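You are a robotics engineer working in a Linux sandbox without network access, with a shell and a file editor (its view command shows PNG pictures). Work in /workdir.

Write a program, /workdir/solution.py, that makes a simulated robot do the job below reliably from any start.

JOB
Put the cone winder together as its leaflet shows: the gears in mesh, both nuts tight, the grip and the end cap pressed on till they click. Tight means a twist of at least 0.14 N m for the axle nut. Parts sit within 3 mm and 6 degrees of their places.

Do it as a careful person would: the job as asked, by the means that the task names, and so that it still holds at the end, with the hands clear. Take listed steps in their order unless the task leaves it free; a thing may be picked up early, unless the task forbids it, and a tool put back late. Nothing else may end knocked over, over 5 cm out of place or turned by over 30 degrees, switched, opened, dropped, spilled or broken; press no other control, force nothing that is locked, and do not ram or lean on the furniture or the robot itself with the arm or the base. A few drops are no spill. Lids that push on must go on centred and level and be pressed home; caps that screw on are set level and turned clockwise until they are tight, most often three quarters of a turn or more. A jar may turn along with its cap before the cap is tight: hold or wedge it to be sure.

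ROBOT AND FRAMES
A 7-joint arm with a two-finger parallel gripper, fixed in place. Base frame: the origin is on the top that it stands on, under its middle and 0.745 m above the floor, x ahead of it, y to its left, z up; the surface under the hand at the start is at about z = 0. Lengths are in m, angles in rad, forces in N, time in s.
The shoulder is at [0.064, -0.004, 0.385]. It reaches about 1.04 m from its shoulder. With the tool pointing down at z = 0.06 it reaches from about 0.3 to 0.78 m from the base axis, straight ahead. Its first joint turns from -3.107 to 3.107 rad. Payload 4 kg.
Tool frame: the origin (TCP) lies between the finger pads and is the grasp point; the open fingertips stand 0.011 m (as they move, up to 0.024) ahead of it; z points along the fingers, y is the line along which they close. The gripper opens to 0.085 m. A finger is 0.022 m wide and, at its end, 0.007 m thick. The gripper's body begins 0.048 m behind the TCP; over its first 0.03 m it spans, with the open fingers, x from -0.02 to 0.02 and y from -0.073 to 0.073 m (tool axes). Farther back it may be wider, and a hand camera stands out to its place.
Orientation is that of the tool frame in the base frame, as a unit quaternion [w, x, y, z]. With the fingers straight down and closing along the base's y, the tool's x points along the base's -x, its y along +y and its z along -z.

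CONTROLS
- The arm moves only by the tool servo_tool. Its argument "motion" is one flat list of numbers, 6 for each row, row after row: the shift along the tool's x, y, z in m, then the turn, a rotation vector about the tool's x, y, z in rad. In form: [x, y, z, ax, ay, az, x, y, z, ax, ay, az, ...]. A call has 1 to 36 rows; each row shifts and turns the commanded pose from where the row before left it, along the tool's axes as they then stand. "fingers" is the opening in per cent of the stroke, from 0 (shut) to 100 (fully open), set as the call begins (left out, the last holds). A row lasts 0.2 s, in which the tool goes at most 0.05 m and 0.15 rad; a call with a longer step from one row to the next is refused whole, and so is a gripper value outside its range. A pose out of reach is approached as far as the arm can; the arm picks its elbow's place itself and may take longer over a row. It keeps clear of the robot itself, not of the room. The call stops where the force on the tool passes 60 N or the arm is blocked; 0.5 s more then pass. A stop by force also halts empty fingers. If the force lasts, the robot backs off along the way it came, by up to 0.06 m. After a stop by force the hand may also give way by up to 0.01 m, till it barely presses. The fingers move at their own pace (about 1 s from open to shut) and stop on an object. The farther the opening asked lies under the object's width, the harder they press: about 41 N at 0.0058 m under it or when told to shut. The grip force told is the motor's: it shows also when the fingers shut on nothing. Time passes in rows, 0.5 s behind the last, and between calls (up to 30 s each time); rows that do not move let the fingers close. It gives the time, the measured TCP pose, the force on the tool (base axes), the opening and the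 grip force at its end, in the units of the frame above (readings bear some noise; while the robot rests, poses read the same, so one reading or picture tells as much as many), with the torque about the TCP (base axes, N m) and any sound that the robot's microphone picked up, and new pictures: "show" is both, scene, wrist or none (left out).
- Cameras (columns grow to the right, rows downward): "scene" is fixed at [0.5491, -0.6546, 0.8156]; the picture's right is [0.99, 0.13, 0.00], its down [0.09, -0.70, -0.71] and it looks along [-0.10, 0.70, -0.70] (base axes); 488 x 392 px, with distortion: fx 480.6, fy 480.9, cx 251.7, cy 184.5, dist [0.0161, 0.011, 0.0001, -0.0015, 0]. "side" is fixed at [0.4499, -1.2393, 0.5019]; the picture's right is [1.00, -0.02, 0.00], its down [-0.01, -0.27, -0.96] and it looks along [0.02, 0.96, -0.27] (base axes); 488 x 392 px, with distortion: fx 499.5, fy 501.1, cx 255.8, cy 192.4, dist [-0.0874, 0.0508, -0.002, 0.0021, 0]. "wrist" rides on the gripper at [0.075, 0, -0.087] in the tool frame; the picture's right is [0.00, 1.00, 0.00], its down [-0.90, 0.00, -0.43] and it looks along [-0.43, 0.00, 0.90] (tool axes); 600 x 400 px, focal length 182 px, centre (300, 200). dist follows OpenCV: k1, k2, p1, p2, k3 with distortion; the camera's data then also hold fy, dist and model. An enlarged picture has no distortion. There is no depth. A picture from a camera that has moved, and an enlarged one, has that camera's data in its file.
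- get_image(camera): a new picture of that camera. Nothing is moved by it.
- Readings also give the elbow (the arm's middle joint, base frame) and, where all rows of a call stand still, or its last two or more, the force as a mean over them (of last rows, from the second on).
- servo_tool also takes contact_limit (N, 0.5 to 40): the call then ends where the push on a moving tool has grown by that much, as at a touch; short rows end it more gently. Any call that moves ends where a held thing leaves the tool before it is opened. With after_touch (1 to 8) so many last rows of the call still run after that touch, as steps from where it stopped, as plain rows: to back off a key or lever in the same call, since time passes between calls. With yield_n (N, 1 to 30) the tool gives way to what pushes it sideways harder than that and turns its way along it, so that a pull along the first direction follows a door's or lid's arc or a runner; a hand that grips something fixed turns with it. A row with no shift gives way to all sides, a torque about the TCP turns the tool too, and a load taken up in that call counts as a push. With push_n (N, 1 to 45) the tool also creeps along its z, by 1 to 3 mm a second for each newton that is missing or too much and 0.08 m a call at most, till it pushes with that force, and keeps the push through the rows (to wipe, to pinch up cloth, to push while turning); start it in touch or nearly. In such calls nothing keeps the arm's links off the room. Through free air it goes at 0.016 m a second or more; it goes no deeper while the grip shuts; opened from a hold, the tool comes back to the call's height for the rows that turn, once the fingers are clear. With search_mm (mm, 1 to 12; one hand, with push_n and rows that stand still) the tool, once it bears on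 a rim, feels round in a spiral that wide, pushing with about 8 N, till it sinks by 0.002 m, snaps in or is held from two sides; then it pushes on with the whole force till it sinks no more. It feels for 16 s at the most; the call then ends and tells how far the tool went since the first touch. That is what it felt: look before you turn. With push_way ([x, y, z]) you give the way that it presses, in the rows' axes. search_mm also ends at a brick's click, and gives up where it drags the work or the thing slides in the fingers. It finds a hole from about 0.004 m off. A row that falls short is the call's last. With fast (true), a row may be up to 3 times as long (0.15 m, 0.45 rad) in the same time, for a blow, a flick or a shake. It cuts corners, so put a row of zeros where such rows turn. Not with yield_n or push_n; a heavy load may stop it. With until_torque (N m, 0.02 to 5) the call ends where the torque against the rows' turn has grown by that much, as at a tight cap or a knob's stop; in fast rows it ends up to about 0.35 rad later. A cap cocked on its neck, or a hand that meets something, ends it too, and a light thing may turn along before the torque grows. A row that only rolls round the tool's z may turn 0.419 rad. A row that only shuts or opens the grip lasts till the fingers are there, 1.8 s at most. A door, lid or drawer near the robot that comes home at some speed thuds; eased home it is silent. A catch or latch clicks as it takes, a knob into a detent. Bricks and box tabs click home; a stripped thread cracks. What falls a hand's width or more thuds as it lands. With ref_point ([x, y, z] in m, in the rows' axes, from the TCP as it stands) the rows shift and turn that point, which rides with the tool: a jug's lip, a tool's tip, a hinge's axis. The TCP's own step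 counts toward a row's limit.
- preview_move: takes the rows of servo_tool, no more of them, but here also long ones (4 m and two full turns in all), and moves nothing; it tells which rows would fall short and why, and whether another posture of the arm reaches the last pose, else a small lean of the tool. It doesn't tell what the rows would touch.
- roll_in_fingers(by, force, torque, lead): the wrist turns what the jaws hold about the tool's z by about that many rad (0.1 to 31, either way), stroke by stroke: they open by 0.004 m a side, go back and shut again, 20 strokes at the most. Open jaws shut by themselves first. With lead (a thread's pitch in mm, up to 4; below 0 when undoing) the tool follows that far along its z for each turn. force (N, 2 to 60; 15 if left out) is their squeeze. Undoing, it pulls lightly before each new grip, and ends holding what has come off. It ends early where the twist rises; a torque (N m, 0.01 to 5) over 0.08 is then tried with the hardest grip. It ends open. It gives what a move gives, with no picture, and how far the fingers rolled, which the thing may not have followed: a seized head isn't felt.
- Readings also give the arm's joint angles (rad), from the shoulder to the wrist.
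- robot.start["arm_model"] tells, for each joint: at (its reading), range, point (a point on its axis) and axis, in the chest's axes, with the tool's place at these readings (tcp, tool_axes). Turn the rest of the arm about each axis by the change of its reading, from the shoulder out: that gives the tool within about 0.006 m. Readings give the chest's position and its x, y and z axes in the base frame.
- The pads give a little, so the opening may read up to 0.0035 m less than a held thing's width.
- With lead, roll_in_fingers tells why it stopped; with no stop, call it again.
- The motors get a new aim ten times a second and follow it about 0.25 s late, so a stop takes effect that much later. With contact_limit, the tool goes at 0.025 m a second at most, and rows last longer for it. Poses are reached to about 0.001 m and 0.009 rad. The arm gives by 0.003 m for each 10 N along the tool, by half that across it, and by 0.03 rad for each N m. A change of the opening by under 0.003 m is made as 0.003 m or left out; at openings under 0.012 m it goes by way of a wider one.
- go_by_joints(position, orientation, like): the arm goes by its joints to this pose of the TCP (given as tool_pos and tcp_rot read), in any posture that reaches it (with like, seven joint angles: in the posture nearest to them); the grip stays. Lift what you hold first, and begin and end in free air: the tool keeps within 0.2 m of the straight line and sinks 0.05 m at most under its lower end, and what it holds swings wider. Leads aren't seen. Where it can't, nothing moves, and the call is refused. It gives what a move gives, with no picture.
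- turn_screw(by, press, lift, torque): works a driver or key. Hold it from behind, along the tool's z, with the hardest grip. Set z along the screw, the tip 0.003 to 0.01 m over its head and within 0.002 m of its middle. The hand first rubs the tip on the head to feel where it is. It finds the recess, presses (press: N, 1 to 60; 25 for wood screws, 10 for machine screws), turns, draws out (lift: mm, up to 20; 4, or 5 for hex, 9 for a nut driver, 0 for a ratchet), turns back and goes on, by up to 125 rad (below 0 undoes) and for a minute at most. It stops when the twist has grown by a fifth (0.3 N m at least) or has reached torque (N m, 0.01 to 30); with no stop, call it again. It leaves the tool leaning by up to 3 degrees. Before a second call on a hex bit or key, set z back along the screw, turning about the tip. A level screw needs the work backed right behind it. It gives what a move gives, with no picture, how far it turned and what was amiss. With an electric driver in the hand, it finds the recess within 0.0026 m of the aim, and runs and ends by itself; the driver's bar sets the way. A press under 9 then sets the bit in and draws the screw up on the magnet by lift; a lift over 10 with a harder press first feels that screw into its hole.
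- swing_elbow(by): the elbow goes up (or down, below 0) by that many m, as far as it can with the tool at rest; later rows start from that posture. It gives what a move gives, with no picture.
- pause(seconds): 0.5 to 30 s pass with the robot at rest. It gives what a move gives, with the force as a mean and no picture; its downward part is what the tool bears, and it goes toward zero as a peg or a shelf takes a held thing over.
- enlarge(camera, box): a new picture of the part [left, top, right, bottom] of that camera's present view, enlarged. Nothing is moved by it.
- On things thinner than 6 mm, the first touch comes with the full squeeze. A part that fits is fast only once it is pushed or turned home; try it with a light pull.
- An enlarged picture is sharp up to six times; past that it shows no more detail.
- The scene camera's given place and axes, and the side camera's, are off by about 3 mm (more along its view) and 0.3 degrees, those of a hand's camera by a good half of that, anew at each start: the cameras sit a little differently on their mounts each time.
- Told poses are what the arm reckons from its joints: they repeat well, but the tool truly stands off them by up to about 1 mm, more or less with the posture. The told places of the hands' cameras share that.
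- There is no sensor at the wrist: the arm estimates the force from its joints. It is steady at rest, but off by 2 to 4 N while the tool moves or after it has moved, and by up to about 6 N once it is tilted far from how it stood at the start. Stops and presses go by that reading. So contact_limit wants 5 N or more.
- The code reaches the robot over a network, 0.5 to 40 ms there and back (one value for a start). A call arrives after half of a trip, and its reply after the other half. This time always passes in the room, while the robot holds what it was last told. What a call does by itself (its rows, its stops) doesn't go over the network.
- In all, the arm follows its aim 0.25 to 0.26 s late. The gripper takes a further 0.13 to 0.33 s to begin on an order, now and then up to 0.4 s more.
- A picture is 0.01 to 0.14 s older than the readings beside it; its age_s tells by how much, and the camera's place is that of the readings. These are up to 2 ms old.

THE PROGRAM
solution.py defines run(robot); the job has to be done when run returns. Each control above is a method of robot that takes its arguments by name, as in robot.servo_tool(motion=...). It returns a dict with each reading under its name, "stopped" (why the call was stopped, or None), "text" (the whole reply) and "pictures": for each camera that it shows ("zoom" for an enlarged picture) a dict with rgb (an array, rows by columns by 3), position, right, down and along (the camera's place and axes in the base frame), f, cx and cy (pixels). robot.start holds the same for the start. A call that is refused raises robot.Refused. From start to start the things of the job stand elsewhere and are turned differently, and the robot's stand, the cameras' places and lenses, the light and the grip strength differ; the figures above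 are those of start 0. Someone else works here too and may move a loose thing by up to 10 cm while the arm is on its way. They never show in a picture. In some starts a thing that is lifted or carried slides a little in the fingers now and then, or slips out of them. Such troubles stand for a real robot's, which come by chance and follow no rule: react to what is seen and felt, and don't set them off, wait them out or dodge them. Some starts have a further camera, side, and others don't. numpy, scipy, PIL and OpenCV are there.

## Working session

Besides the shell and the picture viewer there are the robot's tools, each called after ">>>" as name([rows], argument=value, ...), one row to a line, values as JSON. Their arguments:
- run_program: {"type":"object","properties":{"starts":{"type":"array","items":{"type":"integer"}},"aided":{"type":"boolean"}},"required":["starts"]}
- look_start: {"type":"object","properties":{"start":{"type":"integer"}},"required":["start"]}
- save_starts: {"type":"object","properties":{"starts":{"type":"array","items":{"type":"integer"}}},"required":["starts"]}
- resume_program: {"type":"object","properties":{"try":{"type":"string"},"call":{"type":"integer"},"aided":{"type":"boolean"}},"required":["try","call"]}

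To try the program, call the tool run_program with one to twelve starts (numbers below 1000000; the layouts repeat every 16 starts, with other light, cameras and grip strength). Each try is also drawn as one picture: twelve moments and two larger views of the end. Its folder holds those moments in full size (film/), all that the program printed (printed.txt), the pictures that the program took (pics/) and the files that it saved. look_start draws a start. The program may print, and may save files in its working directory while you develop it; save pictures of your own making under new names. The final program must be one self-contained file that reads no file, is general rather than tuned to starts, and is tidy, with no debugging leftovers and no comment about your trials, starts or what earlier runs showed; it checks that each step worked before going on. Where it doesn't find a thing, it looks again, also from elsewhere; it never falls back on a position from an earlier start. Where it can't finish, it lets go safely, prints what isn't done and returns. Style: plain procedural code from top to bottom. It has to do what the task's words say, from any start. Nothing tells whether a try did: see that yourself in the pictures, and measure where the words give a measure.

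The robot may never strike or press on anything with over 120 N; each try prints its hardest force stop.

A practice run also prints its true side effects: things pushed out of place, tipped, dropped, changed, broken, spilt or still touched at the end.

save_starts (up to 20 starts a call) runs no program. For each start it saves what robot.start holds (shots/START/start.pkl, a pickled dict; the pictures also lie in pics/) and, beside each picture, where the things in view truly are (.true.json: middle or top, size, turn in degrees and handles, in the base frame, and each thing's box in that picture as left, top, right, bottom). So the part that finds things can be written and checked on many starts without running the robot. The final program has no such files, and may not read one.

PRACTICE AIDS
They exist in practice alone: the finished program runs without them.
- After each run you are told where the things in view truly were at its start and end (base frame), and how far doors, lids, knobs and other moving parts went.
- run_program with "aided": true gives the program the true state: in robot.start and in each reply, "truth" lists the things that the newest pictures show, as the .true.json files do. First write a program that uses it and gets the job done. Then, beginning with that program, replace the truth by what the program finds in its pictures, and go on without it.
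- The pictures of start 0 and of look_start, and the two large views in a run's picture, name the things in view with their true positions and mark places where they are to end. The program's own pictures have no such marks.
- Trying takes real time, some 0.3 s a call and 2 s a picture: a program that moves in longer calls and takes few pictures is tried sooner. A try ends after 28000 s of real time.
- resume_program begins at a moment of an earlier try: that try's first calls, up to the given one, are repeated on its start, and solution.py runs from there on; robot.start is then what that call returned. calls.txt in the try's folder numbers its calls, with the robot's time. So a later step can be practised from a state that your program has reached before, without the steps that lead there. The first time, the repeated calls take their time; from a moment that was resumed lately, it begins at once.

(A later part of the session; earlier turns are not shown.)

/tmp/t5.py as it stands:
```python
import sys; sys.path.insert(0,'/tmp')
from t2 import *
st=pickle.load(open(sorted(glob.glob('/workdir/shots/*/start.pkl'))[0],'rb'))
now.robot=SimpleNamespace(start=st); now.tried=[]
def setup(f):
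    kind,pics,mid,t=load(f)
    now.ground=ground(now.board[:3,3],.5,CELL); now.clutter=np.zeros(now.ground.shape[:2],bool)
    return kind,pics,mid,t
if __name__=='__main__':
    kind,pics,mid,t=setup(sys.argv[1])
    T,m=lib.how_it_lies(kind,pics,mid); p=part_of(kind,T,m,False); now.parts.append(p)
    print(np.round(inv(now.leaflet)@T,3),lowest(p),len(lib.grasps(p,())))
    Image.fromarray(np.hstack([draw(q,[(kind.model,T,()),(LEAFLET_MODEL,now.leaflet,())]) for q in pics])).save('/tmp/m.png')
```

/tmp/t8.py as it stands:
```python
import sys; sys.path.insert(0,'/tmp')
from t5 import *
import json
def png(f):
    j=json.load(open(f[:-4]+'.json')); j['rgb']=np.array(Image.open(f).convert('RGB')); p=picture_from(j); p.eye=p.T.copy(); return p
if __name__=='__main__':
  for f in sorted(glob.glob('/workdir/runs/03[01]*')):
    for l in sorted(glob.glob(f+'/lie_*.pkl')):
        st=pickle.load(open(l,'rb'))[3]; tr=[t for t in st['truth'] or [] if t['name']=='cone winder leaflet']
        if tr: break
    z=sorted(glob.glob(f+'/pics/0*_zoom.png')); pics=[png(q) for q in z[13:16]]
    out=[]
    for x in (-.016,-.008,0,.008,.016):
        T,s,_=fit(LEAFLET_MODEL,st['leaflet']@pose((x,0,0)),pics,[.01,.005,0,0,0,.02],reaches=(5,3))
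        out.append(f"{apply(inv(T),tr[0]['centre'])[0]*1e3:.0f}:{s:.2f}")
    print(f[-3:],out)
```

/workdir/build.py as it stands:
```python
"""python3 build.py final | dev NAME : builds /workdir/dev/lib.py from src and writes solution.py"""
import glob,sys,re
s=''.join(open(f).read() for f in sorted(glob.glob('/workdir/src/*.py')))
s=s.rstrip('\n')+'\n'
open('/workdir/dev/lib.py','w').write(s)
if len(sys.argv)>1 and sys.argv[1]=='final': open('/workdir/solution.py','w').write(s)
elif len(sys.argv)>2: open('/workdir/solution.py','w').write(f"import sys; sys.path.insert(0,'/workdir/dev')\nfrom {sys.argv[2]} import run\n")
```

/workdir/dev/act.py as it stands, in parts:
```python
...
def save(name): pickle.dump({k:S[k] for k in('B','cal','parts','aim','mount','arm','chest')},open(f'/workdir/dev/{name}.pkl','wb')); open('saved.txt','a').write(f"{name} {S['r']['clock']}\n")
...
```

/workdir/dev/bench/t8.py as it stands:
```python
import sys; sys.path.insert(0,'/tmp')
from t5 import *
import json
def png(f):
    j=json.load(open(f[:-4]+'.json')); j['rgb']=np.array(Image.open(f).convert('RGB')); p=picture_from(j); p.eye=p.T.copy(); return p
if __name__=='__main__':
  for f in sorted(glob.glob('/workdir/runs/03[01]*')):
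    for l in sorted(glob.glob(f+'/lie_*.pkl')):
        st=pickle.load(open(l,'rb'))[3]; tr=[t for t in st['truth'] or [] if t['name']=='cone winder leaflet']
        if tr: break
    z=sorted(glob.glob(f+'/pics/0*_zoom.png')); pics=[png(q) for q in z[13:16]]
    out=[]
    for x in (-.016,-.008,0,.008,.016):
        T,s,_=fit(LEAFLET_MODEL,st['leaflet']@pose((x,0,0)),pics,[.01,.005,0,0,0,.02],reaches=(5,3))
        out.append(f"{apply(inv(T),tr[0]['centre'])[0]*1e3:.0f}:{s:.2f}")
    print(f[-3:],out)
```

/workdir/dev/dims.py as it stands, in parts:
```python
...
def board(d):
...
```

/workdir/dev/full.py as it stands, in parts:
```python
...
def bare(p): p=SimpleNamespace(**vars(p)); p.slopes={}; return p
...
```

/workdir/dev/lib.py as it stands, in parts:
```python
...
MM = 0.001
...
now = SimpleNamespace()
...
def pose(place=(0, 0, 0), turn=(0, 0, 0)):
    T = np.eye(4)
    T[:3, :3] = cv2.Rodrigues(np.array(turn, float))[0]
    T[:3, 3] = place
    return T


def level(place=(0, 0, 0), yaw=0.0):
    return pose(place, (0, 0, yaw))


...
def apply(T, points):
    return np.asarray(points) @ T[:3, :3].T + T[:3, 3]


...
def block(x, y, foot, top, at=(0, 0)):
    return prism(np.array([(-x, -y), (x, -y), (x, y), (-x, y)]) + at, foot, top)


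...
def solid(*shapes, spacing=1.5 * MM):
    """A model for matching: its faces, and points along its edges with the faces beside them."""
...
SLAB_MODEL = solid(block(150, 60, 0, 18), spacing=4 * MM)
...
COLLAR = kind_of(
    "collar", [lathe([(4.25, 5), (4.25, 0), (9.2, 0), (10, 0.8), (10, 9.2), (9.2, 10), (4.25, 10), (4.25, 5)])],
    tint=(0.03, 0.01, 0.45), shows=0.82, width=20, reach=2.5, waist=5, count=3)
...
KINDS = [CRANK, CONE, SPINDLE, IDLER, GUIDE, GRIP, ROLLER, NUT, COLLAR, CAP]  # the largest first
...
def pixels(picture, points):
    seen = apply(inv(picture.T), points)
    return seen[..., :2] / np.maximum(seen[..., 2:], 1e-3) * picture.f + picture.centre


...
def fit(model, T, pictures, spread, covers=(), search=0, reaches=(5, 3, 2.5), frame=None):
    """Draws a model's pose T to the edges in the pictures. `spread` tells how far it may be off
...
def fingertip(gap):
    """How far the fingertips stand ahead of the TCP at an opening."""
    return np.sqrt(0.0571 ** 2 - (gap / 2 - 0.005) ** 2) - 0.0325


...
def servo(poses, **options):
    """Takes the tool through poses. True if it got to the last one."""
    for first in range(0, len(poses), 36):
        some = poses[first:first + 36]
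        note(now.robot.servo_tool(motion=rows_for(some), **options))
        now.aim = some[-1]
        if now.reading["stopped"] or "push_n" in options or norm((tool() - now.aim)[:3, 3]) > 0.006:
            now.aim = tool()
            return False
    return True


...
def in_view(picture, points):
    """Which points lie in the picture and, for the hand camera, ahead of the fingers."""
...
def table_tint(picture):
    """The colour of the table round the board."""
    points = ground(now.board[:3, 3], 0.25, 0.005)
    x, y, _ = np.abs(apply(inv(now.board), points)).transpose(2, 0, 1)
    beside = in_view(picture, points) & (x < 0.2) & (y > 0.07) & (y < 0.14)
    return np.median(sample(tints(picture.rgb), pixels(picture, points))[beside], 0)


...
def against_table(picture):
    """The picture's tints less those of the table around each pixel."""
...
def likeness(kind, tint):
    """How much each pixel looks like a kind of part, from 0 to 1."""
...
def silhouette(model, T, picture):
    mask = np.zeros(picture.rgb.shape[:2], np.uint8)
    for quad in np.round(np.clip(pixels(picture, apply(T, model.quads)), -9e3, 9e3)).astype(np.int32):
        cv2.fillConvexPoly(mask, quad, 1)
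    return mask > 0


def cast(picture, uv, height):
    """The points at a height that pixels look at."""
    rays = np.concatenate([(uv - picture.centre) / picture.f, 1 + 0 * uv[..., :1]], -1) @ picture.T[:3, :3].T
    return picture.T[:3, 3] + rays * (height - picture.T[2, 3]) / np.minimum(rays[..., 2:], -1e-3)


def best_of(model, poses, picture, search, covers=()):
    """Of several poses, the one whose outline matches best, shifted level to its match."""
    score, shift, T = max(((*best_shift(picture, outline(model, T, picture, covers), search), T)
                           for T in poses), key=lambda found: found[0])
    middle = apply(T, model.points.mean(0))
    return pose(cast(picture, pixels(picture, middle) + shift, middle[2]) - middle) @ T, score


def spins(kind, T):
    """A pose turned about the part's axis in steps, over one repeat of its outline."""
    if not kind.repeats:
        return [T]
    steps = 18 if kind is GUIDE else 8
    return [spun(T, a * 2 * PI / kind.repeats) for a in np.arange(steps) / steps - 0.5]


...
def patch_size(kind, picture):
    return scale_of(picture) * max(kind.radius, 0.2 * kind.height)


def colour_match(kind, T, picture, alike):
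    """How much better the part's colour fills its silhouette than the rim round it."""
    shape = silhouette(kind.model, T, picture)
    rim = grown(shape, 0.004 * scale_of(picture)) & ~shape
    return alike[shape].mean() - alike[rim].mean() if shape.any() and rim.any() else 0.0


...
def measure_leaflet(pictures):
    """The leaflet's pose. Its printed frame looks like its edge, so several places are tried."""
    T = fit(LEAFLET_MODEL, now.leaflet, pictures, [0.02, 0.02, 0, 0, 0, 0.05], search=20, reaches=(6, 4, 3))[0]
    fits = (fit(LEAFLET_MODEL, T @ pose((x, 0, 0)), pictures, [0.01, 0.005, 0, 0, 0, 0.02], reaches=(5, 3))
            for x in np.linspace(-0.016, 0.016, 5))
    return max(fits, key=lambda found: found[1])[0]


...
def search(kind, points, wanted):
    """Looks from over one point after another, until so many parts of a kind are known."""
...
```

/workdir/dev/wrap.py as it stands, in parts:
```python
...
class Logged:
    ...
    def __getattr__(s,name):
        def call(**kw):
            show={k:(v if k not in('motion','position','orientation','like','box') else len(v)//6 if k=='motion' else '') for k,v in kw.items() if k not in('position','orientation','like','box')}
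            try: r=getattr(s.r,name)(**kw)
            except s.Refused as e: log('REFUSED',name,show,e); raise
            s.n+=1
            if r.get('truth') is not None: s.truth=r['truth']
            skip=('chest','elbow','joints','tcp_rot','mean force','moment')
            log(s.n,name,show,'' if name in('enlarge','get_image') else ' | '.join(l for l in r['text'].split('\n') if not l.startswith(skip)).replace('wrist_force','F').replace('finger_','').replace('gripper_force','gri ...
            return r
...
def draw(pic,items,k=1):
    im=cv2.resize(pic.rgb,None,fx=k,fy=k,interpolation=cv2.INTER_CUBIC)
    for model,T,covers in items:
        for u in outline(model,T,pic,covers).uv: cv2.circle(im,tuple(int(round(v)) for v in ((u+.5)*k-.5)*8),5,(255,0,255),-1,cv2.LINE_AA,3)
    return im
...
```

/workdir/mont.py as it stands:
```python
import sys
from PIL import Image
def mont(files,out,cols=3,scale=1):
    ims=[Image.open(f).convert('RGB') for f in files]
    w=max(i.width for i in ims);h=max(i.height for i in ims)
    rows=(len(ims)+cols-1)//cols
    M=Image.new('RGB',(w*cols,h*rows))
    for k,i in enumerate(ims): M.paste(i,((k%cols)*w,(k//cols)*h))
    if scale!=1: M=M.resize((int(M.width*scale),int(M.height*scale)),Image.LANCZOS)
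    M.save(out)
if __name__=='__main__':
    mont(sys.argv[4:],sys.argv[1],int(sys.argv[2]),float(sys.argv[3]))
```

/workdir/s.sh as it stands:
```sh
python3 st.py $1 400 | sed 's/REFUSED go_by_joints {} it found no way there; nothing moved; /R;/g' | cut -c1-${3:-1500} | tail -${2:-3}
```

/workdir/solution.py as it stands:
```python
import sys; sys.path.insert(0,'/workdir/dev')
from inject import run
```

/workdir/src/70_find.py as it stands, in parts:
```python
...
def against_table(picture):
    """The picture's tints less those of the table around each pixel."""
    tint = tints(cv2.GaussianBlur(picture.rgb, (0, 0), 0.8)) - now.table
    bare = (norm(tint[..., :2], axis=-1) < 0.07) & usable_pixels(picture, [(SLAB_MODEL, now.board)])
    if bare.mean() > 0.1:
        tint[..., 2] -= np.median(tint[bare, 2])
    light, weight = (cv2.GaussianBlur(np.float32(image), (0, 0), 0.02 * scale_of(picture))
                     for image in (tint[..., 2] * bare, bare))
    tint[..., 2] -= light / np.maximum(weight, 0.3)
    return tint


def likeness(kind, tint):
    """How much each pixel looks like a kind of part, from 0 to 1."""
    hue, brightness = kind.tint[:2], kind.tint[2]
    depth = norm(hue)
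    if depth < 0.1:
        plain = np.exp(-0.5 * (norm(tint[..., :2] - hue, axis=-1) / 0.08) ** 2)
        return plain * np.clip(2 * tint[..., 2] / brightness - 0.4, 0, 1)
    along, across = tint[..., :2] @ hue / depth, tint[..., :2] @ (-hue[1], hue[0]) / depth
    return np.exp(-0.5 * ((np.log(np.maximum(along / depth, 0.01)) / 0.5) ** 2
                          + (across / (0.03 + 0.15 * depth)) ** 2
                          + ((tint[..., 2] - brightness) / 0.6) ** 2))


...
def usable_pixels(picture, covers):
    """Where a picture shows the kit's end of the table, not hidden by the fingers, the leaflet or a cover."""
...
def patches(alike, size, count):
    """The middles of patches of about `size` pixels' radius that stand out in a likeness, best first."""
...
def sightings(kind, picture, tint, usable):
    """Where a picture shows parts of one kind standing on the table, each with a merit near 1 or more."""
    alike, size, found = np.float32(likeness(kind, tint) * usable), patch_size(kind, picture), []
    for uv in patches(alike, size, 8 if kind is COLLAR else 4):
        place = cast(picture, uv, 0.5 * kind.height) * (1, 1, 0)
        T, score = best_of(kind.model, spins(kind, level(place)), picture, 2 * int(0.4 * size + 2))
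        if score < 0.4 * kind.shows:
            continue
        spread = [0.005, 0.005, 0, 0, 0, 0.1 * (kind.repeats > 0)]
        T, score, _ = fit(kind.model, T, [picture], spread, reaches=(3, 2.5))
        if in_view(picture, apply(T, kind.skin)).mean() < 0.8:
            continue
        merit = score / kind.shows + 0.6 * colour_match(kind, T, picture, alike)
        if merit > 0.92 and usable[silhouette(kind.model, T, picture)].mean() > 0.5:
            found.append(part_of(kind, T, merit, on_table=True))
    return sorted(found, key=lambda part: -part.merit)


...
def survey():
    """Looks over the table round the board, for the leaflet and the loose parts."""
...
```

View /tmp/m.png

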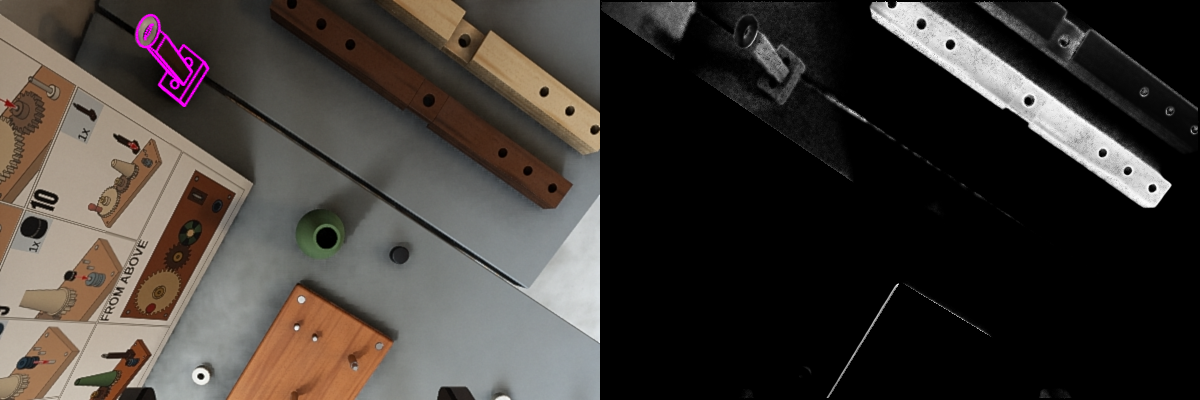

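```bash
cd /workdir && python3 - <<'EOF'
def sub(f,a,b):
    s=open(f).read(); assert s.count(a)==1,(f,a[:60],s.count(a)); open(f,'w').write(s.replace(a,b))
sub('src/70_find.py','''    bare = (norm(tint[..., :2], axis=-1) < 0.07) & usable_pixels(picture, [(SLAB_MODEL, now.board)])
    if bare.mean() > 0.1:
        tint[..., 2] -= np.median(tint[bare, 2])
''','''    bare = ((norm(tint[..., :2], axis=-1) < 0.07) + 0.005) * usable_pixels(picture, [(SLAB_MODEL, now.board)])
    if bare.mean() > 0.1:
        tint[..., 2] -= np.median(tint[bare > 1, 2])
''')
sub('src/70_find.py','np.maximum(weight, 0.3)','np.maximum(weight, 0.002)')
sub('src/70_find.py','patches(alike, size, 8 if kind is COLLAR else 4)','patches(alike, size, 10)')
EOF
python3 build.py dev inject
cat > /tmp/t15.py <<'EOF'
import sys; sys.path.insert(0,'/tmp')
from t8 import *
import json,collections
from multiprocessing import Pool
mount=pose((.075,0,-.087)); mount[:3,:3]=np.transpose([[0,1,0],[-.903,0,-.43],[-.43,0,.903]])
def hp(f,gap=85):
    p=png(f); p.hand=p.T@inv(mount); tip=fingertip(gap*MM)/MM
    p.fingers=[(solid(*[block(12.5,9,tip-60,tip+1.2,(0,s*(gap/2+8.2))) for s in(-1,1)],spacing=1),p.hand)]; return p
def one(d):
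    L=open(d+'/log.txt').read(); m=re.search(r'find_board -> T(\[.*?\]) yaw (\S+)',L)
    if not m: return ''
    now.board=level(np.array(eval(m.group(1)))*MM,np.radians(float(m.group(2)))); now.parts=[]; now.mislaid=[]; now.held=None
    pics=iter([hp(f) for f in sorted(glob.glob(d+'/pics/0*_zoom.png'))[10:16]])
    lib.look_down=lambda *a:True; lib.snap=lambda *a:next(pics); t=time.process_time(); lib.survey()
    c=collections.Counter(p.kind.name for p in now.parts)
    bad={k.name:c[k.name]-k.count for k in KINDS if c[k.name]!=k.count}
    low=min(now.parts,key=lambda p:p.merit); n=int(d.split('start')[1])
    return f"{d[14:17]}_{n}(L{n%16}) {bad or ''} {low.kind.name[:4]} {low.merit:.2f}"
if __name__=='__main__':
    cv2.setNumThreads(1)
    with Pool(2) as P: print('; '.join(P.map(one,sorted(sum([glob.glob(f'/workdir/runs/{a}*') for a in sys.argv[1:]],[])))))
EOF
time OMP_NUM_THREADS=1 python3 /tmp/t15.py 026 027 028 029 030 031 032
```

```text
026_0(L0) {'cone': -1, 'grip': -1} nut 1.07; 026_14(L14)  coll 0.97; 026_5(L5)  coll 1.14; 026_9(L9)  coll 1.07; 027_1(L1)  idle 1.20; 027_11(L11)  nut 1.07; 027_2(L2) {'end cap': 1} end  0.93; 027_3(L3) {'crank gear': -1} coll 0.92; 027_4(L4) {'yarn guide': -1} coll 1.17; 027_6(L6) {'yarn guide': -1} cran 1.19; 027_7(L7)  coll 1.12; 027_8(L8)  coll 1.13; 028_112(L0) {'cone': -1, 'yarn guide': -1, 'end cap': 1} end  1.09; 028_115(L3) {'collar': -1} idle 1.02; 028_116(L4)  yarn 1.10; 028_117(L5) {'crank gear': -1} end  1.08; 028_120(L8)  coll 0.99; 028_123(L11)  cone 1.07; 028_124(L12)  spin 1.10; 028_125(L13)  end  1.08; 028_127(L15)  end  1.11; 029_132(L4)  coll 1.01; 029_136(L8)  coll 1.01; 029_140(L12)  idle 1.14; 029_141(L13) {'crank gear': -1, 'end cap': -1} yarn 1.16; 030_144(L0) {'cone': -1} nut 1.15; 030_145(L1)  yarn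 1.19; 030_146(L2) {'end cap': 1} end  0.98; 030_147(L3)  cone 0.97; 031_148(L4)  coll 1.08; 031_149(L5)  coll 1.17; 031_150(L6)  coll 1.23; 031_152(L8) {'collar': -1} nut 1.15; 031_156(L12)  nut 1.08; 031_157(L13) {'end cap': -1} yarn 1.09; 032_161(L1)  cone 1.14; 032_164(L4)  yarn 1.05; 032_165(L5) {'cone': -1} end  0.99; 032_168(L8)  coll 0.93; 032_172(L12)  idle 1.08; 032_173(L13)  coll 1.22
real	6m30.621s
user	11m16.313s
sys	0m24.402s
```

```bash
cd /workdir && for r in 026_start0 027_start3 027_start6 028_start112 028_start117 029_start141 030_start144 031_start152 031_start157 032_start165; do echo -n "$r: "; grep -h '^##' runs/$r/log.txt | grep -E 'survey' | head -1 | cut -d' ' -f7-; done
z=""; for r in 030_start144 032_start165 029_start141; do z="$z $(ls runs/$r/pics/0*_zoom.png | sed -n 11,16p)"; done; python3 mont.py /tmp/m.png 6 0.55 $z
```

```text
026_start0: cran spin idle yarn roll nut nut coll coll coll end 
027_start3: cone spin idle yarn grip roll nut nut coll coll end 
027_start6: cran cone spin idle yarn grip roll nut nut coll coll coll end 
028_start112: cran cone spin idle grip roll nut nut coll coll coll end 
028_start117: cran cone spin idle yarn grip roll nut nut coll coll coll end 
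029_start141: cran cone spin idle yarn grip roll nut nut coll coll coll
030_start144: cran spin idle grip roll nut nut coll coll coll end 
031_start152: cran cone spin idle yarn grip roll nut nut coll coll end 
031_start157: cran cone spin idle yarn grip roll nut nut coll coll coll
032_start165: cran spin idle yarn grip roll nut nut coll coll coll end 
```

View /tmp/m.png

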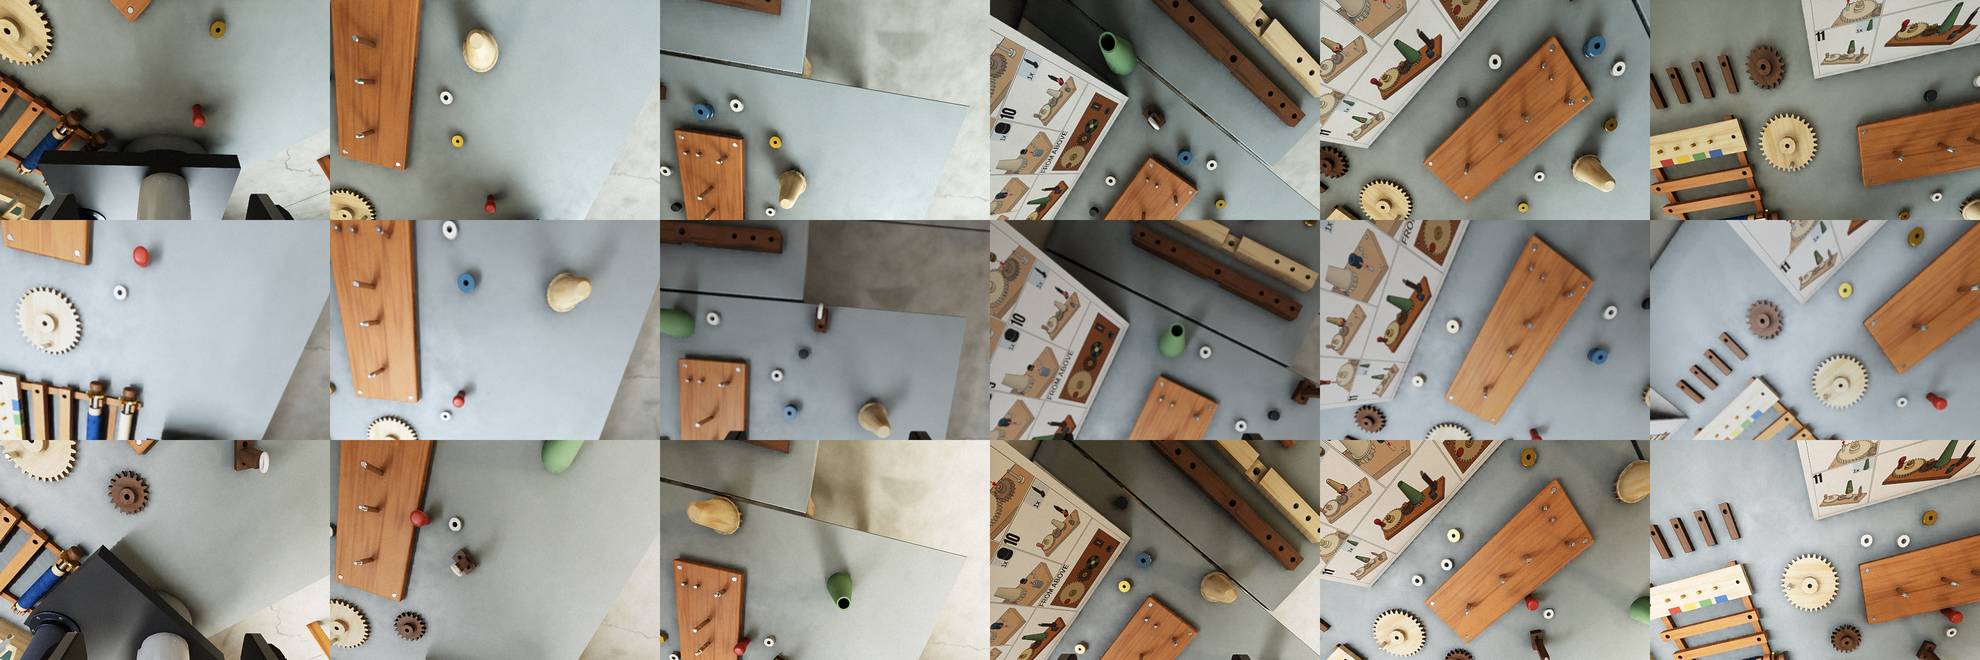

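```bash
cd /workdir && cat > /tmp/t16.py <<'EOF'
import sys; sys.path.insert(0,'/tmp')
from t15 import *
ims=[]
for a in sys.argv[1:]:
    r,name=a.split(':'); d='/workdir/runs/'+r; kind=[k for k in KINDS if k.name.startswith(name)][0]
    L=open(d+'/log.txt').read(); m=re.search(r'find_board -> T(\[.*?\]) yaw (\S+)',L)
    now.board=level(np.array(eval(m.group(1)))*MM,np.radians(float(m.group(2)))); now.parts=[]; now.held=None
    pics=[hp(f) for f in sorted(glob.glob(d+'/pics/0*_zoom.png'))[10:16]]
    now.table=table_tint(pics[-2]); now.leaflet=now.board@pose((0,.148,0)); now.leaflet=measure_leaflet(pics[-3:]); res=[]
    for i,p in enumerate(pics):
        tint=against_table(p); usable=usable_pixels(p,[(SLAB_MODEL,now.board)])
        alike,size=np.float32(likeness(kind,tint)*usable),patch_size(kind,p)
        for uv in patches(alike,size,10):
            place=cast(p,uv,.5*kind.height)*(1,1,0); T0,s=best_of(kind.model,spins(kind,level(place)),p,2*int(.4*size+2))
            T,s2,_=fit(kind.model,T0,[p],[.005,.005,0,0,0,.1*(kind.repeats>0)],reaches=(3,2.5)); c=colour_match(kind,T,p,alike)
            m=silhouette(kind.model,T,p)
            if m.any(): res.append((s2/kind.shows+.6*c,i,round(s/kind.shows,2),round(s2/kind.shows,2),round(float(c),2),np.round((T[:2,3]-place[:2])*1e3).tolist(),np.round(np.median(tint[m],0),2).tolist(),round(in_view(p,apply(T,kind.skin)).mean(),2),T,alike))
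    res.sort(key=lambda r:-r[0]); print(a,kind.tint)
    for q in res[:kind.count+1]: print('   %.2f'%q[0],q[1],*[np.round(v,2) for v in q[2:8]])
    q=res[kind.count-1] if kind.count>1 else res[0]; p=pics[q[1]]; u=np.int32(np.clip(pixels(p,apply(q[8],kind.middle)),70,(530,330))); sl=np.s_[u[1]-70:u[1]+70,u[0]-70:u[0]+70]
    ims.append(cv2.resize(np.vstack([draw(p,[(kind.model,q[8],())])[sl],p.rgb[sl],np.uint8(q[9]*255)[sl][...,None].repeat(3,2)]),None,fx=1.5,fy=1.5))
Image.fromarray(np.hstack(ims)).save('/tmp/m.png')
EOF
python3 /tmp/t16.py 030_start144:cone 032_start165:cone 026_start0:grip 027_start3:crank 029_start141:crank 029_start141:end 027_start4:yarn 028_start112:yarn 031_start152:collar
```

```text
030_start144:cone [-0.19 -0.33 -0.4 ]
   0.91 3 0.41 0.84 0.11 [-0. 17.] [-0.25 -0.25  0.34] 1.0
032_start165:cone [-0.19 -0.33 -0.4 ]
   1.36 2 0.95 0.96 0.66 [2. 9.] [-0.19 -0.37 -0.16] 0.53
   0.83 3 0.85 0.59 0.4 [ -4. -16.] [-0.19 -0.31  0.02] 1.0
026_start0:grip [ 0.96 -0.17 -0.65]
   1.19 1 0.99 1.05 0.23 [-5.  4.] [ 0.85 -0.11 -0.6 ] 0.61
   1.06 0 1.01 1.01 0.09 [-14.  -4.] [ 0.96 -0.14 -0.61] 0.16
027_start3:crank [ 0.1  -0.17  0.3 ]
   0.79 5 0.72 0.56 0.39 [-4. 20.] [ 0.05 -0.12  0.05] 1.0
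   0.39 4 0.43 0.28 0.17 [-11.   2.] [ 0.08 -0.1   0.08] 0.48
029_start141:crank [ 0.1  -0.17  0.3 ]
   1.13 1 0.59 0.94 0.31 [-10. -16.] [ 0.07 -0.09  0.1 ] 0.69
   0.92 5 0.7 0.64 0.47 [-13.  -1.] [ 0.08 -0.11  0.18] 1.0
029_start141:end [ 0.02  0.02 -0.85]
   1.13 2 1.11 1.06 0.11 [-2. -2.] [-0.18 -0.25 -2.82] 1.0
   1.12 5 1.07 1.06 0.09 [0. 0.] [0.03 0.02 0.31] 1.0
027_start4:yarn [ 0.4  -0.26 -0.9 ]
   0.59 2 0.38 0.42 0.27 [ -1. -16.] [ 0.45 -0.32 -0.51] 0.32
   0.54 5 0.44 0.41 0.21 [-9. -4.] [ 0.31 -0.22 -0.53] 1.0
028_start112:yarn [ 0.4  -0.26 -0.9 ]
   0.80 3 0.72 0.62 0.29 [ -7. -10.] [ 0.22 -0.11 -0.84] 1.0
   0.64 3 0.46 0.45 0.32 [  7. -11.] [ 0.44 -0.3  -0.42] 0.36
031_start152:collar [0.03 0.01 0.45]
   1.59 4 1.13 1.12 0.78 [-5.  6.] [ 0.04 -0.01  0.53] 1.0
   1.59 4 1.11 1.12 0.78 [ 4. -4.] [ 0.04 -0.01  0.53] 1.0
   1.40 2 0.96 1.02 0.63 [ 3. -3.] [0.01 0.04 0.32] 1.0
   1.26 5 0.9 0.98 0.48 [ 3. -4.] [ 0.04 -0.01  0.29] 0.83
```

View /tmp/m.png

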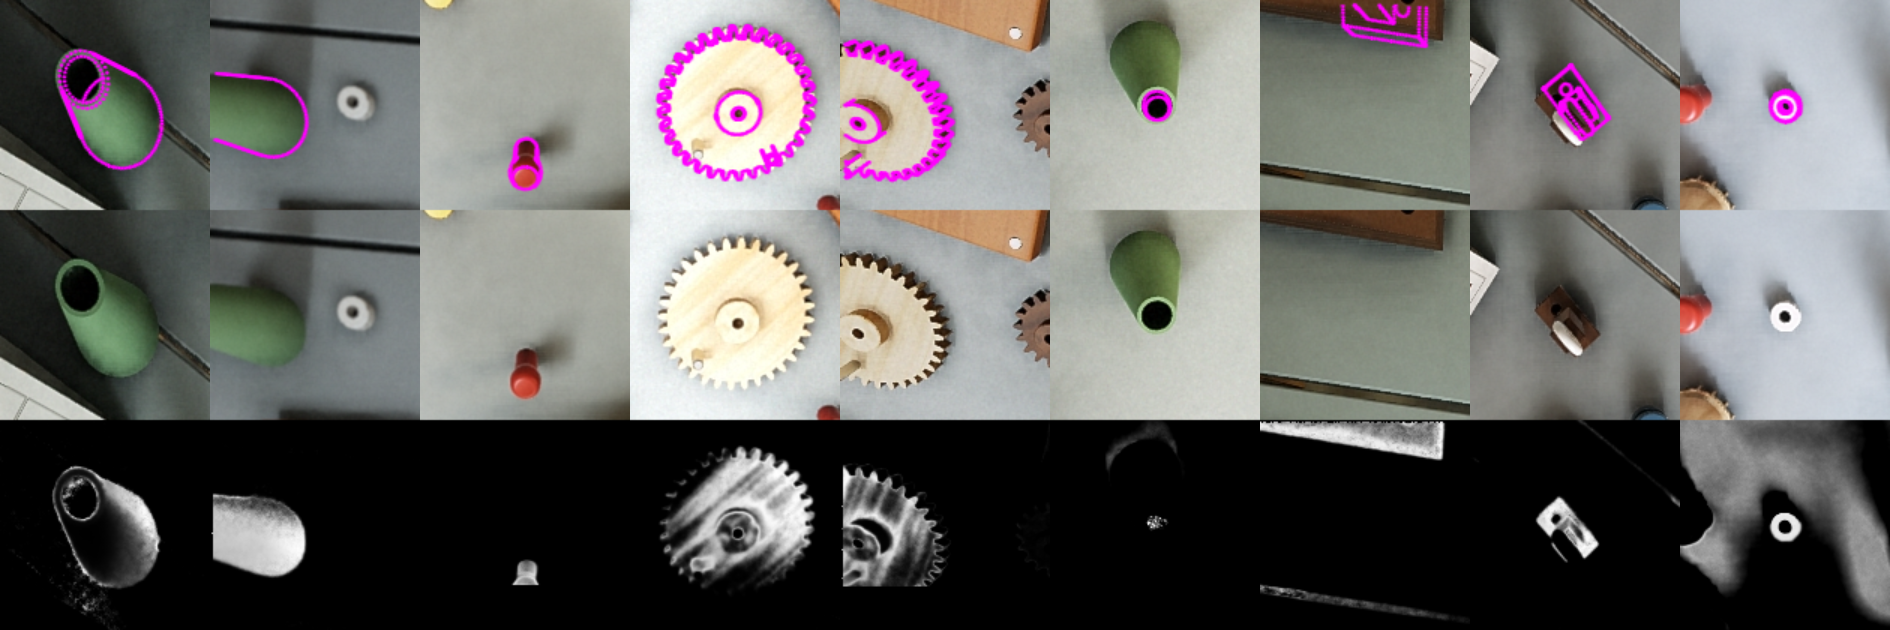

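```bash
cd /workdir && python3 - <<'EOF'
def sub(f,a,b):
    s=open(f).read(); assert s.count(a)==1,(f,a[:60],s.count(a)); open(f,'w').write(s.replace(a,b))
sub('src/70_find.py','''        place = cast(picture, uv, 0.5 * kind.height) * (1, 1, 0)
        T, score = best_of(kind.model, spins(kind, level(place)), picture, 2 * int(0.4 * size + 2))
        if score < 0.4 * kind.shows:
            continue
        spread = [0.005, 0.005, 0, 0, 0, 0.1 * (kind.repeats > 0)]
        T, score, _ = fit(kind.model, T, [picture], spread, reaches=(3, 2.5))
''','''        places = [cast(picture, uv, z) * (1, 1, 0) for z in np.arange(0.5 * kind.height, 0, -0.04)]
        poses = [T for place in places for T in spins(kind, level(place))]
        T, score = best_of(kind.model, poses, picture, 2 * int(0.4 * size + 2))
        if score < 0.35 * kind.shows:
            continue
        T = best_of(kind.model, spins(kind, T), picture, 6)[0]
        spread = [0.005, 0.005, 0, 0, 0, 0.1 * (kind.repeats > 0)]
        T, score, _ = fit(kind.model, T, [picture], spread, reaches=(4, 3, 2.5))
''')
sub('src/70_find.py','((tint[..., 2] - brightness) / 0.6) ** 2','((tint[..., 2] - brightness) / (0.5 + depth)) ** 2')
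s=open('/tmp/t16.py').read()
s=s.replace("place=cast(p,uv,.5*kind.height)*(1,1,0); T0,s=best_of(kind.model,spins(kind,level(place)),p,2*int(.4*size+2))","places=[cast(p,uv,z)*(1,1,0) for z in np.arange(.5*kind.height,0,-.04)]; place=places[0]; T0,s=best_of(kind.model,[T for q in places for T in spins(kind,level(q))],p,2*int(.4*size+2)); T0=best_of(kind.model,spins(kind,T0),p,6)[0]").replace("reaches=(3,2.5)","reaches=(4,3,2.5)")
open('/tmp/t16.py','w').write(s)
EOF
python3 build.py dev inject; python3 /tmp/t16.py 030_start144:cone 032_start165:cone 027_start3:crank 029_start141:crank 028_start117:crank 027_start4:yarn 027_start6:yarn 028_start112:yarn 028_start112:cone 026_start0:cone
```

```text
030_start144:cone [-0.19 -0.33 -0.4 ]
   1.18 3 0.36 1.06 0.21 [-19.  -7.] [-0.25 -0.25  0.42] 1.0
   1.18 3 0.82 1.06 0.21 [ 0. 17.] [-0.25 -0.25  0.42] 1.0
032_start165:cone [-0.19 -0.33 -0.4 ]
   1.39 2 0.95 0.96 0.71 [ 2. 13.] [-0.19 -0.37 -0.16] 0.53
   1.39 2 0.94 0.96 0.71 [34. -8.] [-0.19 -0.37 -0.16] 0.53
027_start3:crank [ 0.1  -0.17  0.3 ]
   1.21 5 0.72 0.94 0.45 [-4. 20.] [ 0.05 -0.12  0.06] 1.0
   0.41 4 0.43 0.29 0.21 [-7. -1.] [ 0.08 -0.1   0.07] 0.48
029_start141:crank [ 0.1  -0.17  0.3 ]
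   1.44 5 0.7 1.09 0.58 [-13.  -1.] [ 0.08 -0.11  0.19] 1.0
   1.15 0 0.63 1.02 0.22 [-22.  21.] [ 0.06 -0.06  0.02] 0.47
028_start117:crank [ 0.1  -0.17  0.3 ]
   1.25 5 0.7 0.97 0.47 [-8. 16.] [ 0.05 -0.12  0.07] 1.0
   0.31 3 0.27 0.2 0.19 [-28.   4.] [ 0.12 -0.17  0.1 ] 0.3
027_start4:yarn [ 0.4  -0.26 -0.9 ]
   1.11 3 0.97 0.99 0.2 [21.  4.] [ 0.5  -0.38 -0.22] 1.0
   1.02 2 0.58 0.73 0.48 [25.  3.] [ 0.48 -0.37 -0.59] 0.25
027_start6:yarn [ 0.4  -0.26 -0.9 ]
   1.53 4 0.91 1.11 0.7 [16.  6.] [ 0.43 -0.28 -0.85] 0.19
   1.09 3 0.7 0.8 0.48 [-9.  4.] [ 0.29 -0.15 -0.73] 1.0
028_start112:yarn [ 0.4  -0.26 -0.9 ]
   1.23 3 0.7 0.93 0.5 [-11.  -2.] [ 0.26 -0.15 -0.72] 1.0
   1.09 4 0.86 0.9 0.3 [-12.  34.] [ 0.25 -0.14 -0.51] 0.2
028_start112:cone [-0.19 -0.33 -0.4 ]
   1.20 3 0.75 1.04 0.27 [ 4. 18.] [-0.21 -0.25  0.51] 1.0
   1.20 3 0.55 1.04 0.27 [-17.  -5.] [-0.21 -0.25  0.51] 1.0
026_start0:cone [-0.19 -0.33 -0.4 ]
   0.99 3 0.46 0.93 0.1 [23.  5.] [-0.12 -0.45  1.05] 1.0
```

View /tmp/m.png

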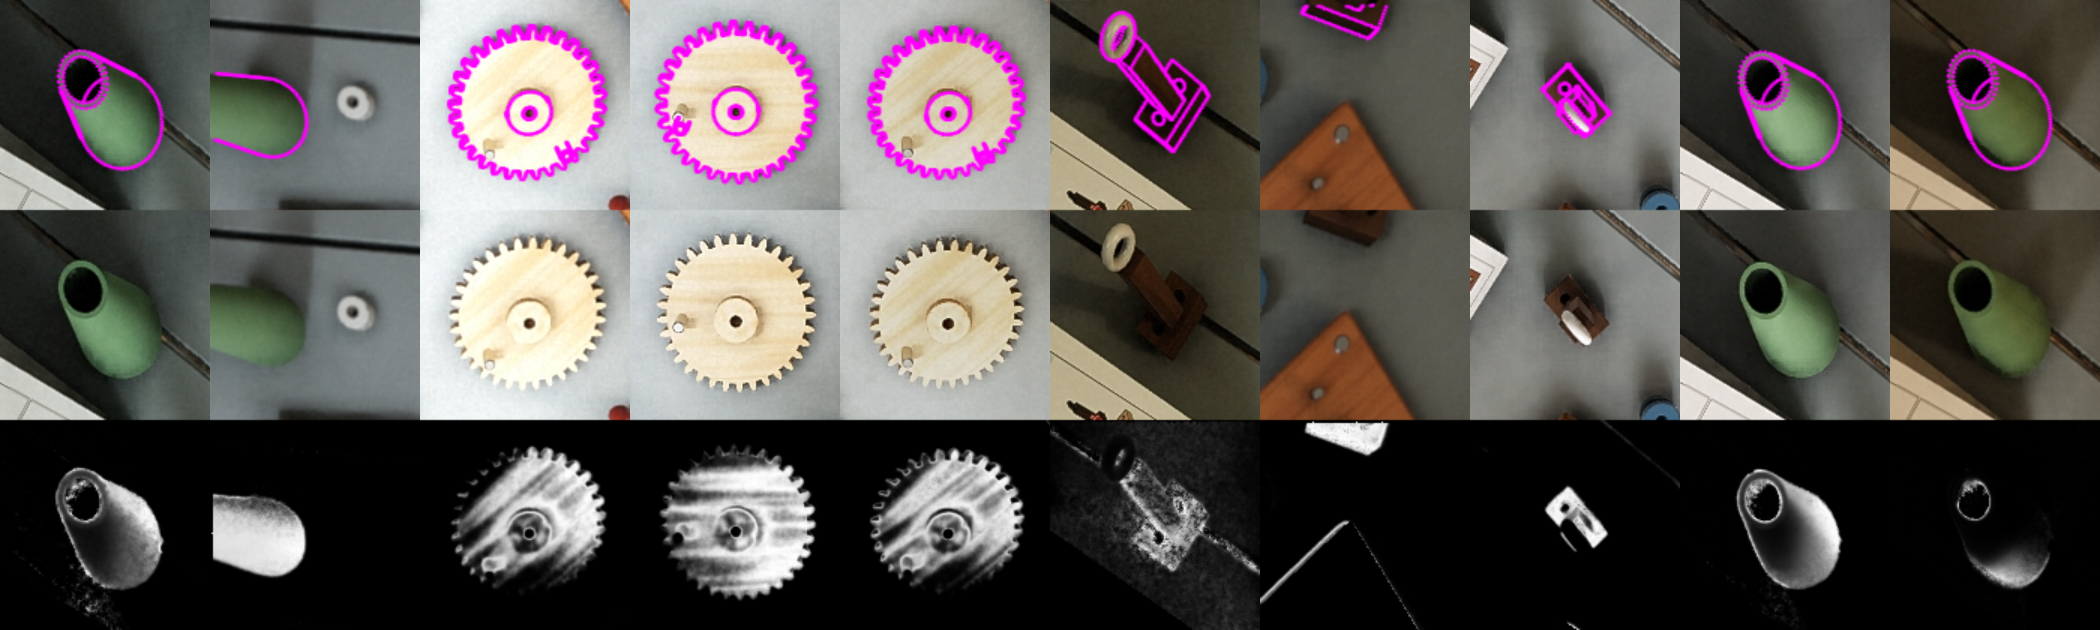

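```bash
cd /workdir && mkdir -p /tmp/libcopy && (OMP_NUM_THREADS=1 python3 /tmp/t15.py 026 027 028 029 030 031 032 > /tmp/reg.txt 2>&1 &) ; sleep 3; ./s.sh 032_start173 1 3000; ./s.sh 032_start168 1 3000
```

```text
  DROPPED spindle [261, 13, 177] to ([322, 139, 20], 100); 547:lies(spindle) lean 99.7 m 1.55 [-0.6, 1.0, -1.1] tilt 100 #67; 565:pick_up(spindl)=F; 584:pick_up(spindl)=F; 603:pick_up(spindl)=F; 603:make_room; 622:pick_up(spindl)=F; 641:pick_up(spindl)=F; 660:pick_up(spindl)=F; 660:make_room; 679:pick_up(spindl)=F; 698:pick_up(spindl)=F; 717:pick_up(spindl)=F; 717:make_room; 736:pick_up(spindl)=F; 755:pick_up(spindl)=F; 774:pick_up(spindl)=F; 774:make_room; 793:pick_up(spindl)=F; 812:pick_up(spindl)=F; 831:pick_up(spindl)=F; 831:make_room; 850:pick_up(spindl)=F; 862:measure_loose(spindl)=F; 862:pick_up(spindl)=F; 874:lies(spindle) lean 100.0 m 1.53 [-1.5, 1.1, -1.1] tilt 100 #102; 900:measure_held(spindl)=F; 905:set_down; 918:lies(spindle) lean 99.4 m 1.20 [-0.1, 0.6, -0.2] tilt 100 #108; 946:set_down; 958:lies(spindle) lean 99.5 m 1.19 [-0.3, -0.1, -0.5] tilt 100 #114; 987:set_down; 1000:lies(spindle) lean 99.5 m 1.20 [-0.5, 0.0, -0.3] tilt 100 #120; 1028:set_down; 1040:lies(spindle) lean 99.5 m 1.20 [-0.3, 0.7, -1.0] tilt 100 #126; 1068:set_down
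  DROPPED spindle [69, -78, 137] to ([74, -221, 20], 100); 494:lies(spindle) lean 99.4 m 1.23 [0.2, 0.5, 0.6] tilt 100 #61; 522:set_down; 534:lies(spindle) lean 99.3 m 1.09 [-0.3, 0.2, -0.1] tilt 100 #67; 563:set_down; 575:lies(spindle) lean 99.4 m 1.21 [0.2, 0.2, -1.0] tilt 100 #73; 601:held(spindl) 0.53 (-2.2, -0.5, 1.4) (0.2, -0.6, 0.2); 606:set_down; 620:lies(spindle) lean 0.0 m 1.45 [0.1, -0.2, 0.4] tilt 0 #79; 690:pick_up(end ca)=F; 703:lies(end) lean 0.0 m 1.46 [-0.0, 0.5, 0.0] tilt 0 #90; 714:pick_up(end ca)=F; 725:pick_up(end ca)=F; 753:set_down; 753:make_room; 765:lies(yarn) lean 0.0 m 1.36 [0.0, 0.0, -0.7] tilt 0 #97; 779:LOST; 793:lies(end) lean 125.4 m 0.58 [6.3, -4.0, -16.8] tilt 87 #100; 793:inspect(end)=no; 801:lies(end) lean 68.7 m 0.44 [-2.6, 204.3, -31.2] tilt 87 #101; 801:inspect(end)=no; 809:lies(end) lean 98.6 m 0.44 [181.2, 32.0, -41.1] tilt 87 #102; 809:inspect(end)=no; 815:go_over(end ca)=F; 815:pick_up(end ca)=F; 820:go_over(end ca)=F; 820:pick_up(end ca)=F; 825:go_over(end ca)=F; 825:pick_up(end ca)=F; 825:make_room; 830:go_over(end ca)=F; 830:pick_up(end ca)=F; 835:go_over(end ca)=F; 835:pick_up(end ca)=F; 840:go_over(end ca)=F; 840:pick_up(end ca)=F; 840:make_room; 845:go_over(end ca)=F; 845:pick_up(end ca)=F; 850:go_over(end ca)=F; 850:pick_up(end ca)=F; 855:go_over(end ca)=F; 855:pick_up(end ca)=F; 855:make_room; 860:go_over(end ca)=F; 860:pick_up(end ca)=F; 865:go_over(end ca)=F; 865:pick_up(end ca)=F; 870:go_over(end ca)=F; 870:pick_up(end ca)=F; 870:make_room; 875:go_over(end ca)=F; 875:pick_up(end ca)=F; 880:go_over(end ca)=F; 880:pick_up(end ca)=F; 885:go_over(end ca)=F; 885:pick_up(end ca)=F; 885:make_room; 890:go_over(end ca)=F; 890:pick_up(end ca)=F; 895:go_over(end ca)=F; 895:pick_up(end ca)=F; 900:go_over(end ca)=F; 900:pick_up(end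 ca)=F; 900:make_room; 905:go_over(end ca)=F; 905:pick_up(end ca)=F; 910:go_over(end ca)=F; 910:pick_up(end ca)=F
```

```bash
cd /workdir && f() { awk -v a=$2 -v b=$3 '{n=($1=="##")?$2:$1} n+0>=a && n+0<=b' runs/$1/log.txt | grep -v '^[0-9]* enlarge' | sed "s/| q: .*\]//; s/servo_tool //; s/'motion'/m/; s/| t: [0-9.]*//" | cut -c1-${4:-170}; }; declare -f f > /tmp/f.sh; f 032_start168 683 691; f 032_start168 710 714;  f 032_start168 722 725; f 032_start168 772 780
```

```text
683 go_by_joints {} t: 1424.5 | p: [0.4722, -0.6639, 0.1602] | F: [1.2, -2.7, -0.1] | gap: 0.0281 | grip: 0.0 
684 {m: 2} t: 1425.5 | p: [0.4721, -0.6637, 0.1505] | F: [1.0, -1.2, 0.0] | gap: 0.0281 | grip: 0.1 
685 preview_move {m: 1} every row is in reach
## 685 1426 go_over [7] end cap -> T[472.2, -663.9, 29.1] yaw -12.0 lean 148.5
686 {m: 5} t: 1427.0 | p: [0.4722, -0.6639, 0.0508] | F: [0.3, -0.7, 0.3] | gap: 0.0281 | grip: 0.0 
687 {m: 7, 'contact_limit': 10} t: 1428.9 | p: [0.4731, -0.6645, 0.0323] | F: [1.7, -1.8, 4.2] | gap: 0.0281 | grip: 0.1 
688 {m: 1, 'fingers': 12.941176470588237} t: 1430.1 | p: [0.4725, -0.6651, 0.0321] | F: [2.0, -1.6, 4.0] | gap: 0.0107 | grip: 0.0 
689 {m: 1, 'fingers': 32.35294117647059} t: 1431.4 | p: [0.4728, -0.6647, 0.0324] | F: [2.0, -0.6, 4.2] | gap: 0.0281 | grip: 0.0 
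## 689 1431 mislay end cap -> None
690 {m: 6} t: 1433.1 | p: [0.4722, -0.6641, 0.1499] | F: [1.9, -1.2, 1.0] | gap: 0.0281 | grip: 0.0 
## 690 1433 pick_up end cap [60] -> False
691 {m: 8} t: 1435.4 | p: [0.4727, -0.6635, 0.3392] | F: [1.2, -0.6, -0.4] | gap: 0.0281 | grip: 0.1 
710 go_by_joints {} t: 1476.3 | p: [0.4893, -0.6722, 0.1498] | F: [1.2, -1.2, -0.8] | gap: 0.0281 | grip: 0.0 
711 {m: 2} t: 1477.2 | p: [0.4893, -0.6724, 0.15] | F: [1.2, -1.2, -0.8] | gap: 0.0281 | grip: 0.1 
712 preview_move {m: 1} every row is in reach
## 712 1477 go_over [1] end cap -> T[489.6, -672.7, 25.0] yaw 162.0 lean 122.7
713 {m: 5} t: 1478.8 | p: [0.4894, -0.6799, 0.0683] | F: [0.9, 0.7, 26.0] | gap: 0.0281 | grip: 0.0 
714 {m: 4} t: 1480.1 | p: [0.4872, -0.6657, 0.1288] | F: [1.7, -0.2, -0.6] | gap: 0.0281 | grip: 0.1 
## 714 1480 pick_up end cap [60] -> False
## 714 1480 find end cap -> end cap T[506.1, -678.1, 0.0] yaw -0.0 lean 0.0
722 {m: 2} t: 1488.0 | p: [0.4895, -0.672, 0.1495] | F: [0.4, -1.7, -0.3] | gap: 0.0281 | grip: 0.1 
723 preview_move {m: 1} every row is in reach
## 723 1488 go_over [1] end cap -> T[489.6, -672.7, 25.0] yaw 162.0 lean 122.7
724 {m: 5} t: 1489.6 | p: [0.4914, -0.68, 0.0685] | F: [1.8, -0.9, 25.1] | gap: 0.0281 | grip: 0.1 
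725 {m: 4} t: 1490.9 | p: [0.4848, -0.6655, 0.1285] | F: [1.3, -1.2, 0.2] | gap: 0.0281 | grip: 0.1 
## 725 1491 pick_up end cap [60] -> False
772 go_by_joints {} t: 1572.8 | p: [0.4952, -0.6768, 0.1599] | F: [0.6, -1.3, 0.1] | gap: 0.0281 | grip: 0.1 
773 {m: 2} t: 1573.7 | p: [0.4951, -0.6771, 0.1505] | F: [1.6, 0.2, -0.6] | gap: 0.0281 | grip: 0.1 
774 preview_move {m: 1} every row is in reach
## 774 1574 go_over [7] end cap -> T[495.2, -677.0, 28.3] yaw 174.0 lean 139.9
775 {m: 5} t: 1575.3 | p: [0.4945, -0.6768, 0.0502] | F: [1.5, -0.4, -0.3] | gap: 0.0281 | grip: 0.1 
776 {m: 7, 'contact_limit': 10} t: 1577.2 | p: [0.4947, -0.6772, 0.0279] | F: [1.6, -0.7, 0.3] | gap: 0.0281 | grip: 0.2 
777 {m: 1, 'fingers': 12.941176470588237} t: 1579.0 | p: [0.4947, -0.6771, 0.0276] | F: [1.6, -0.8, 0.4] | gap: 0.018 | grip: 24.1 
## 778 1579 measure_held -> True score 0.74 grasp [-8.8, -0.2, 28.6] d [0.1, -0.2, 0.0] [0.0, 0.4, -0.0] TRUE-d [0.7, 0.2, 0.7] yaw -4.0 tilt 0 dbg 99
779 {m: 5} t: 1580.5 | p: [0.4953, -0.6763, 0.0777] | F: [2.5, -1.6, -0.5] | gap: 0.0081 | grip: 0.0  | stopped in row 5: the held thing left the tool; the commanded pose
## 779 1580 mislay end cap -> None
780 {m: 2} t: 1581.6 | p: [0.4954, -0.6767, 0.1079] | F: [1.3, -1.4, 0.1] | gap: 0.0113 | grip: 0.1 
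```

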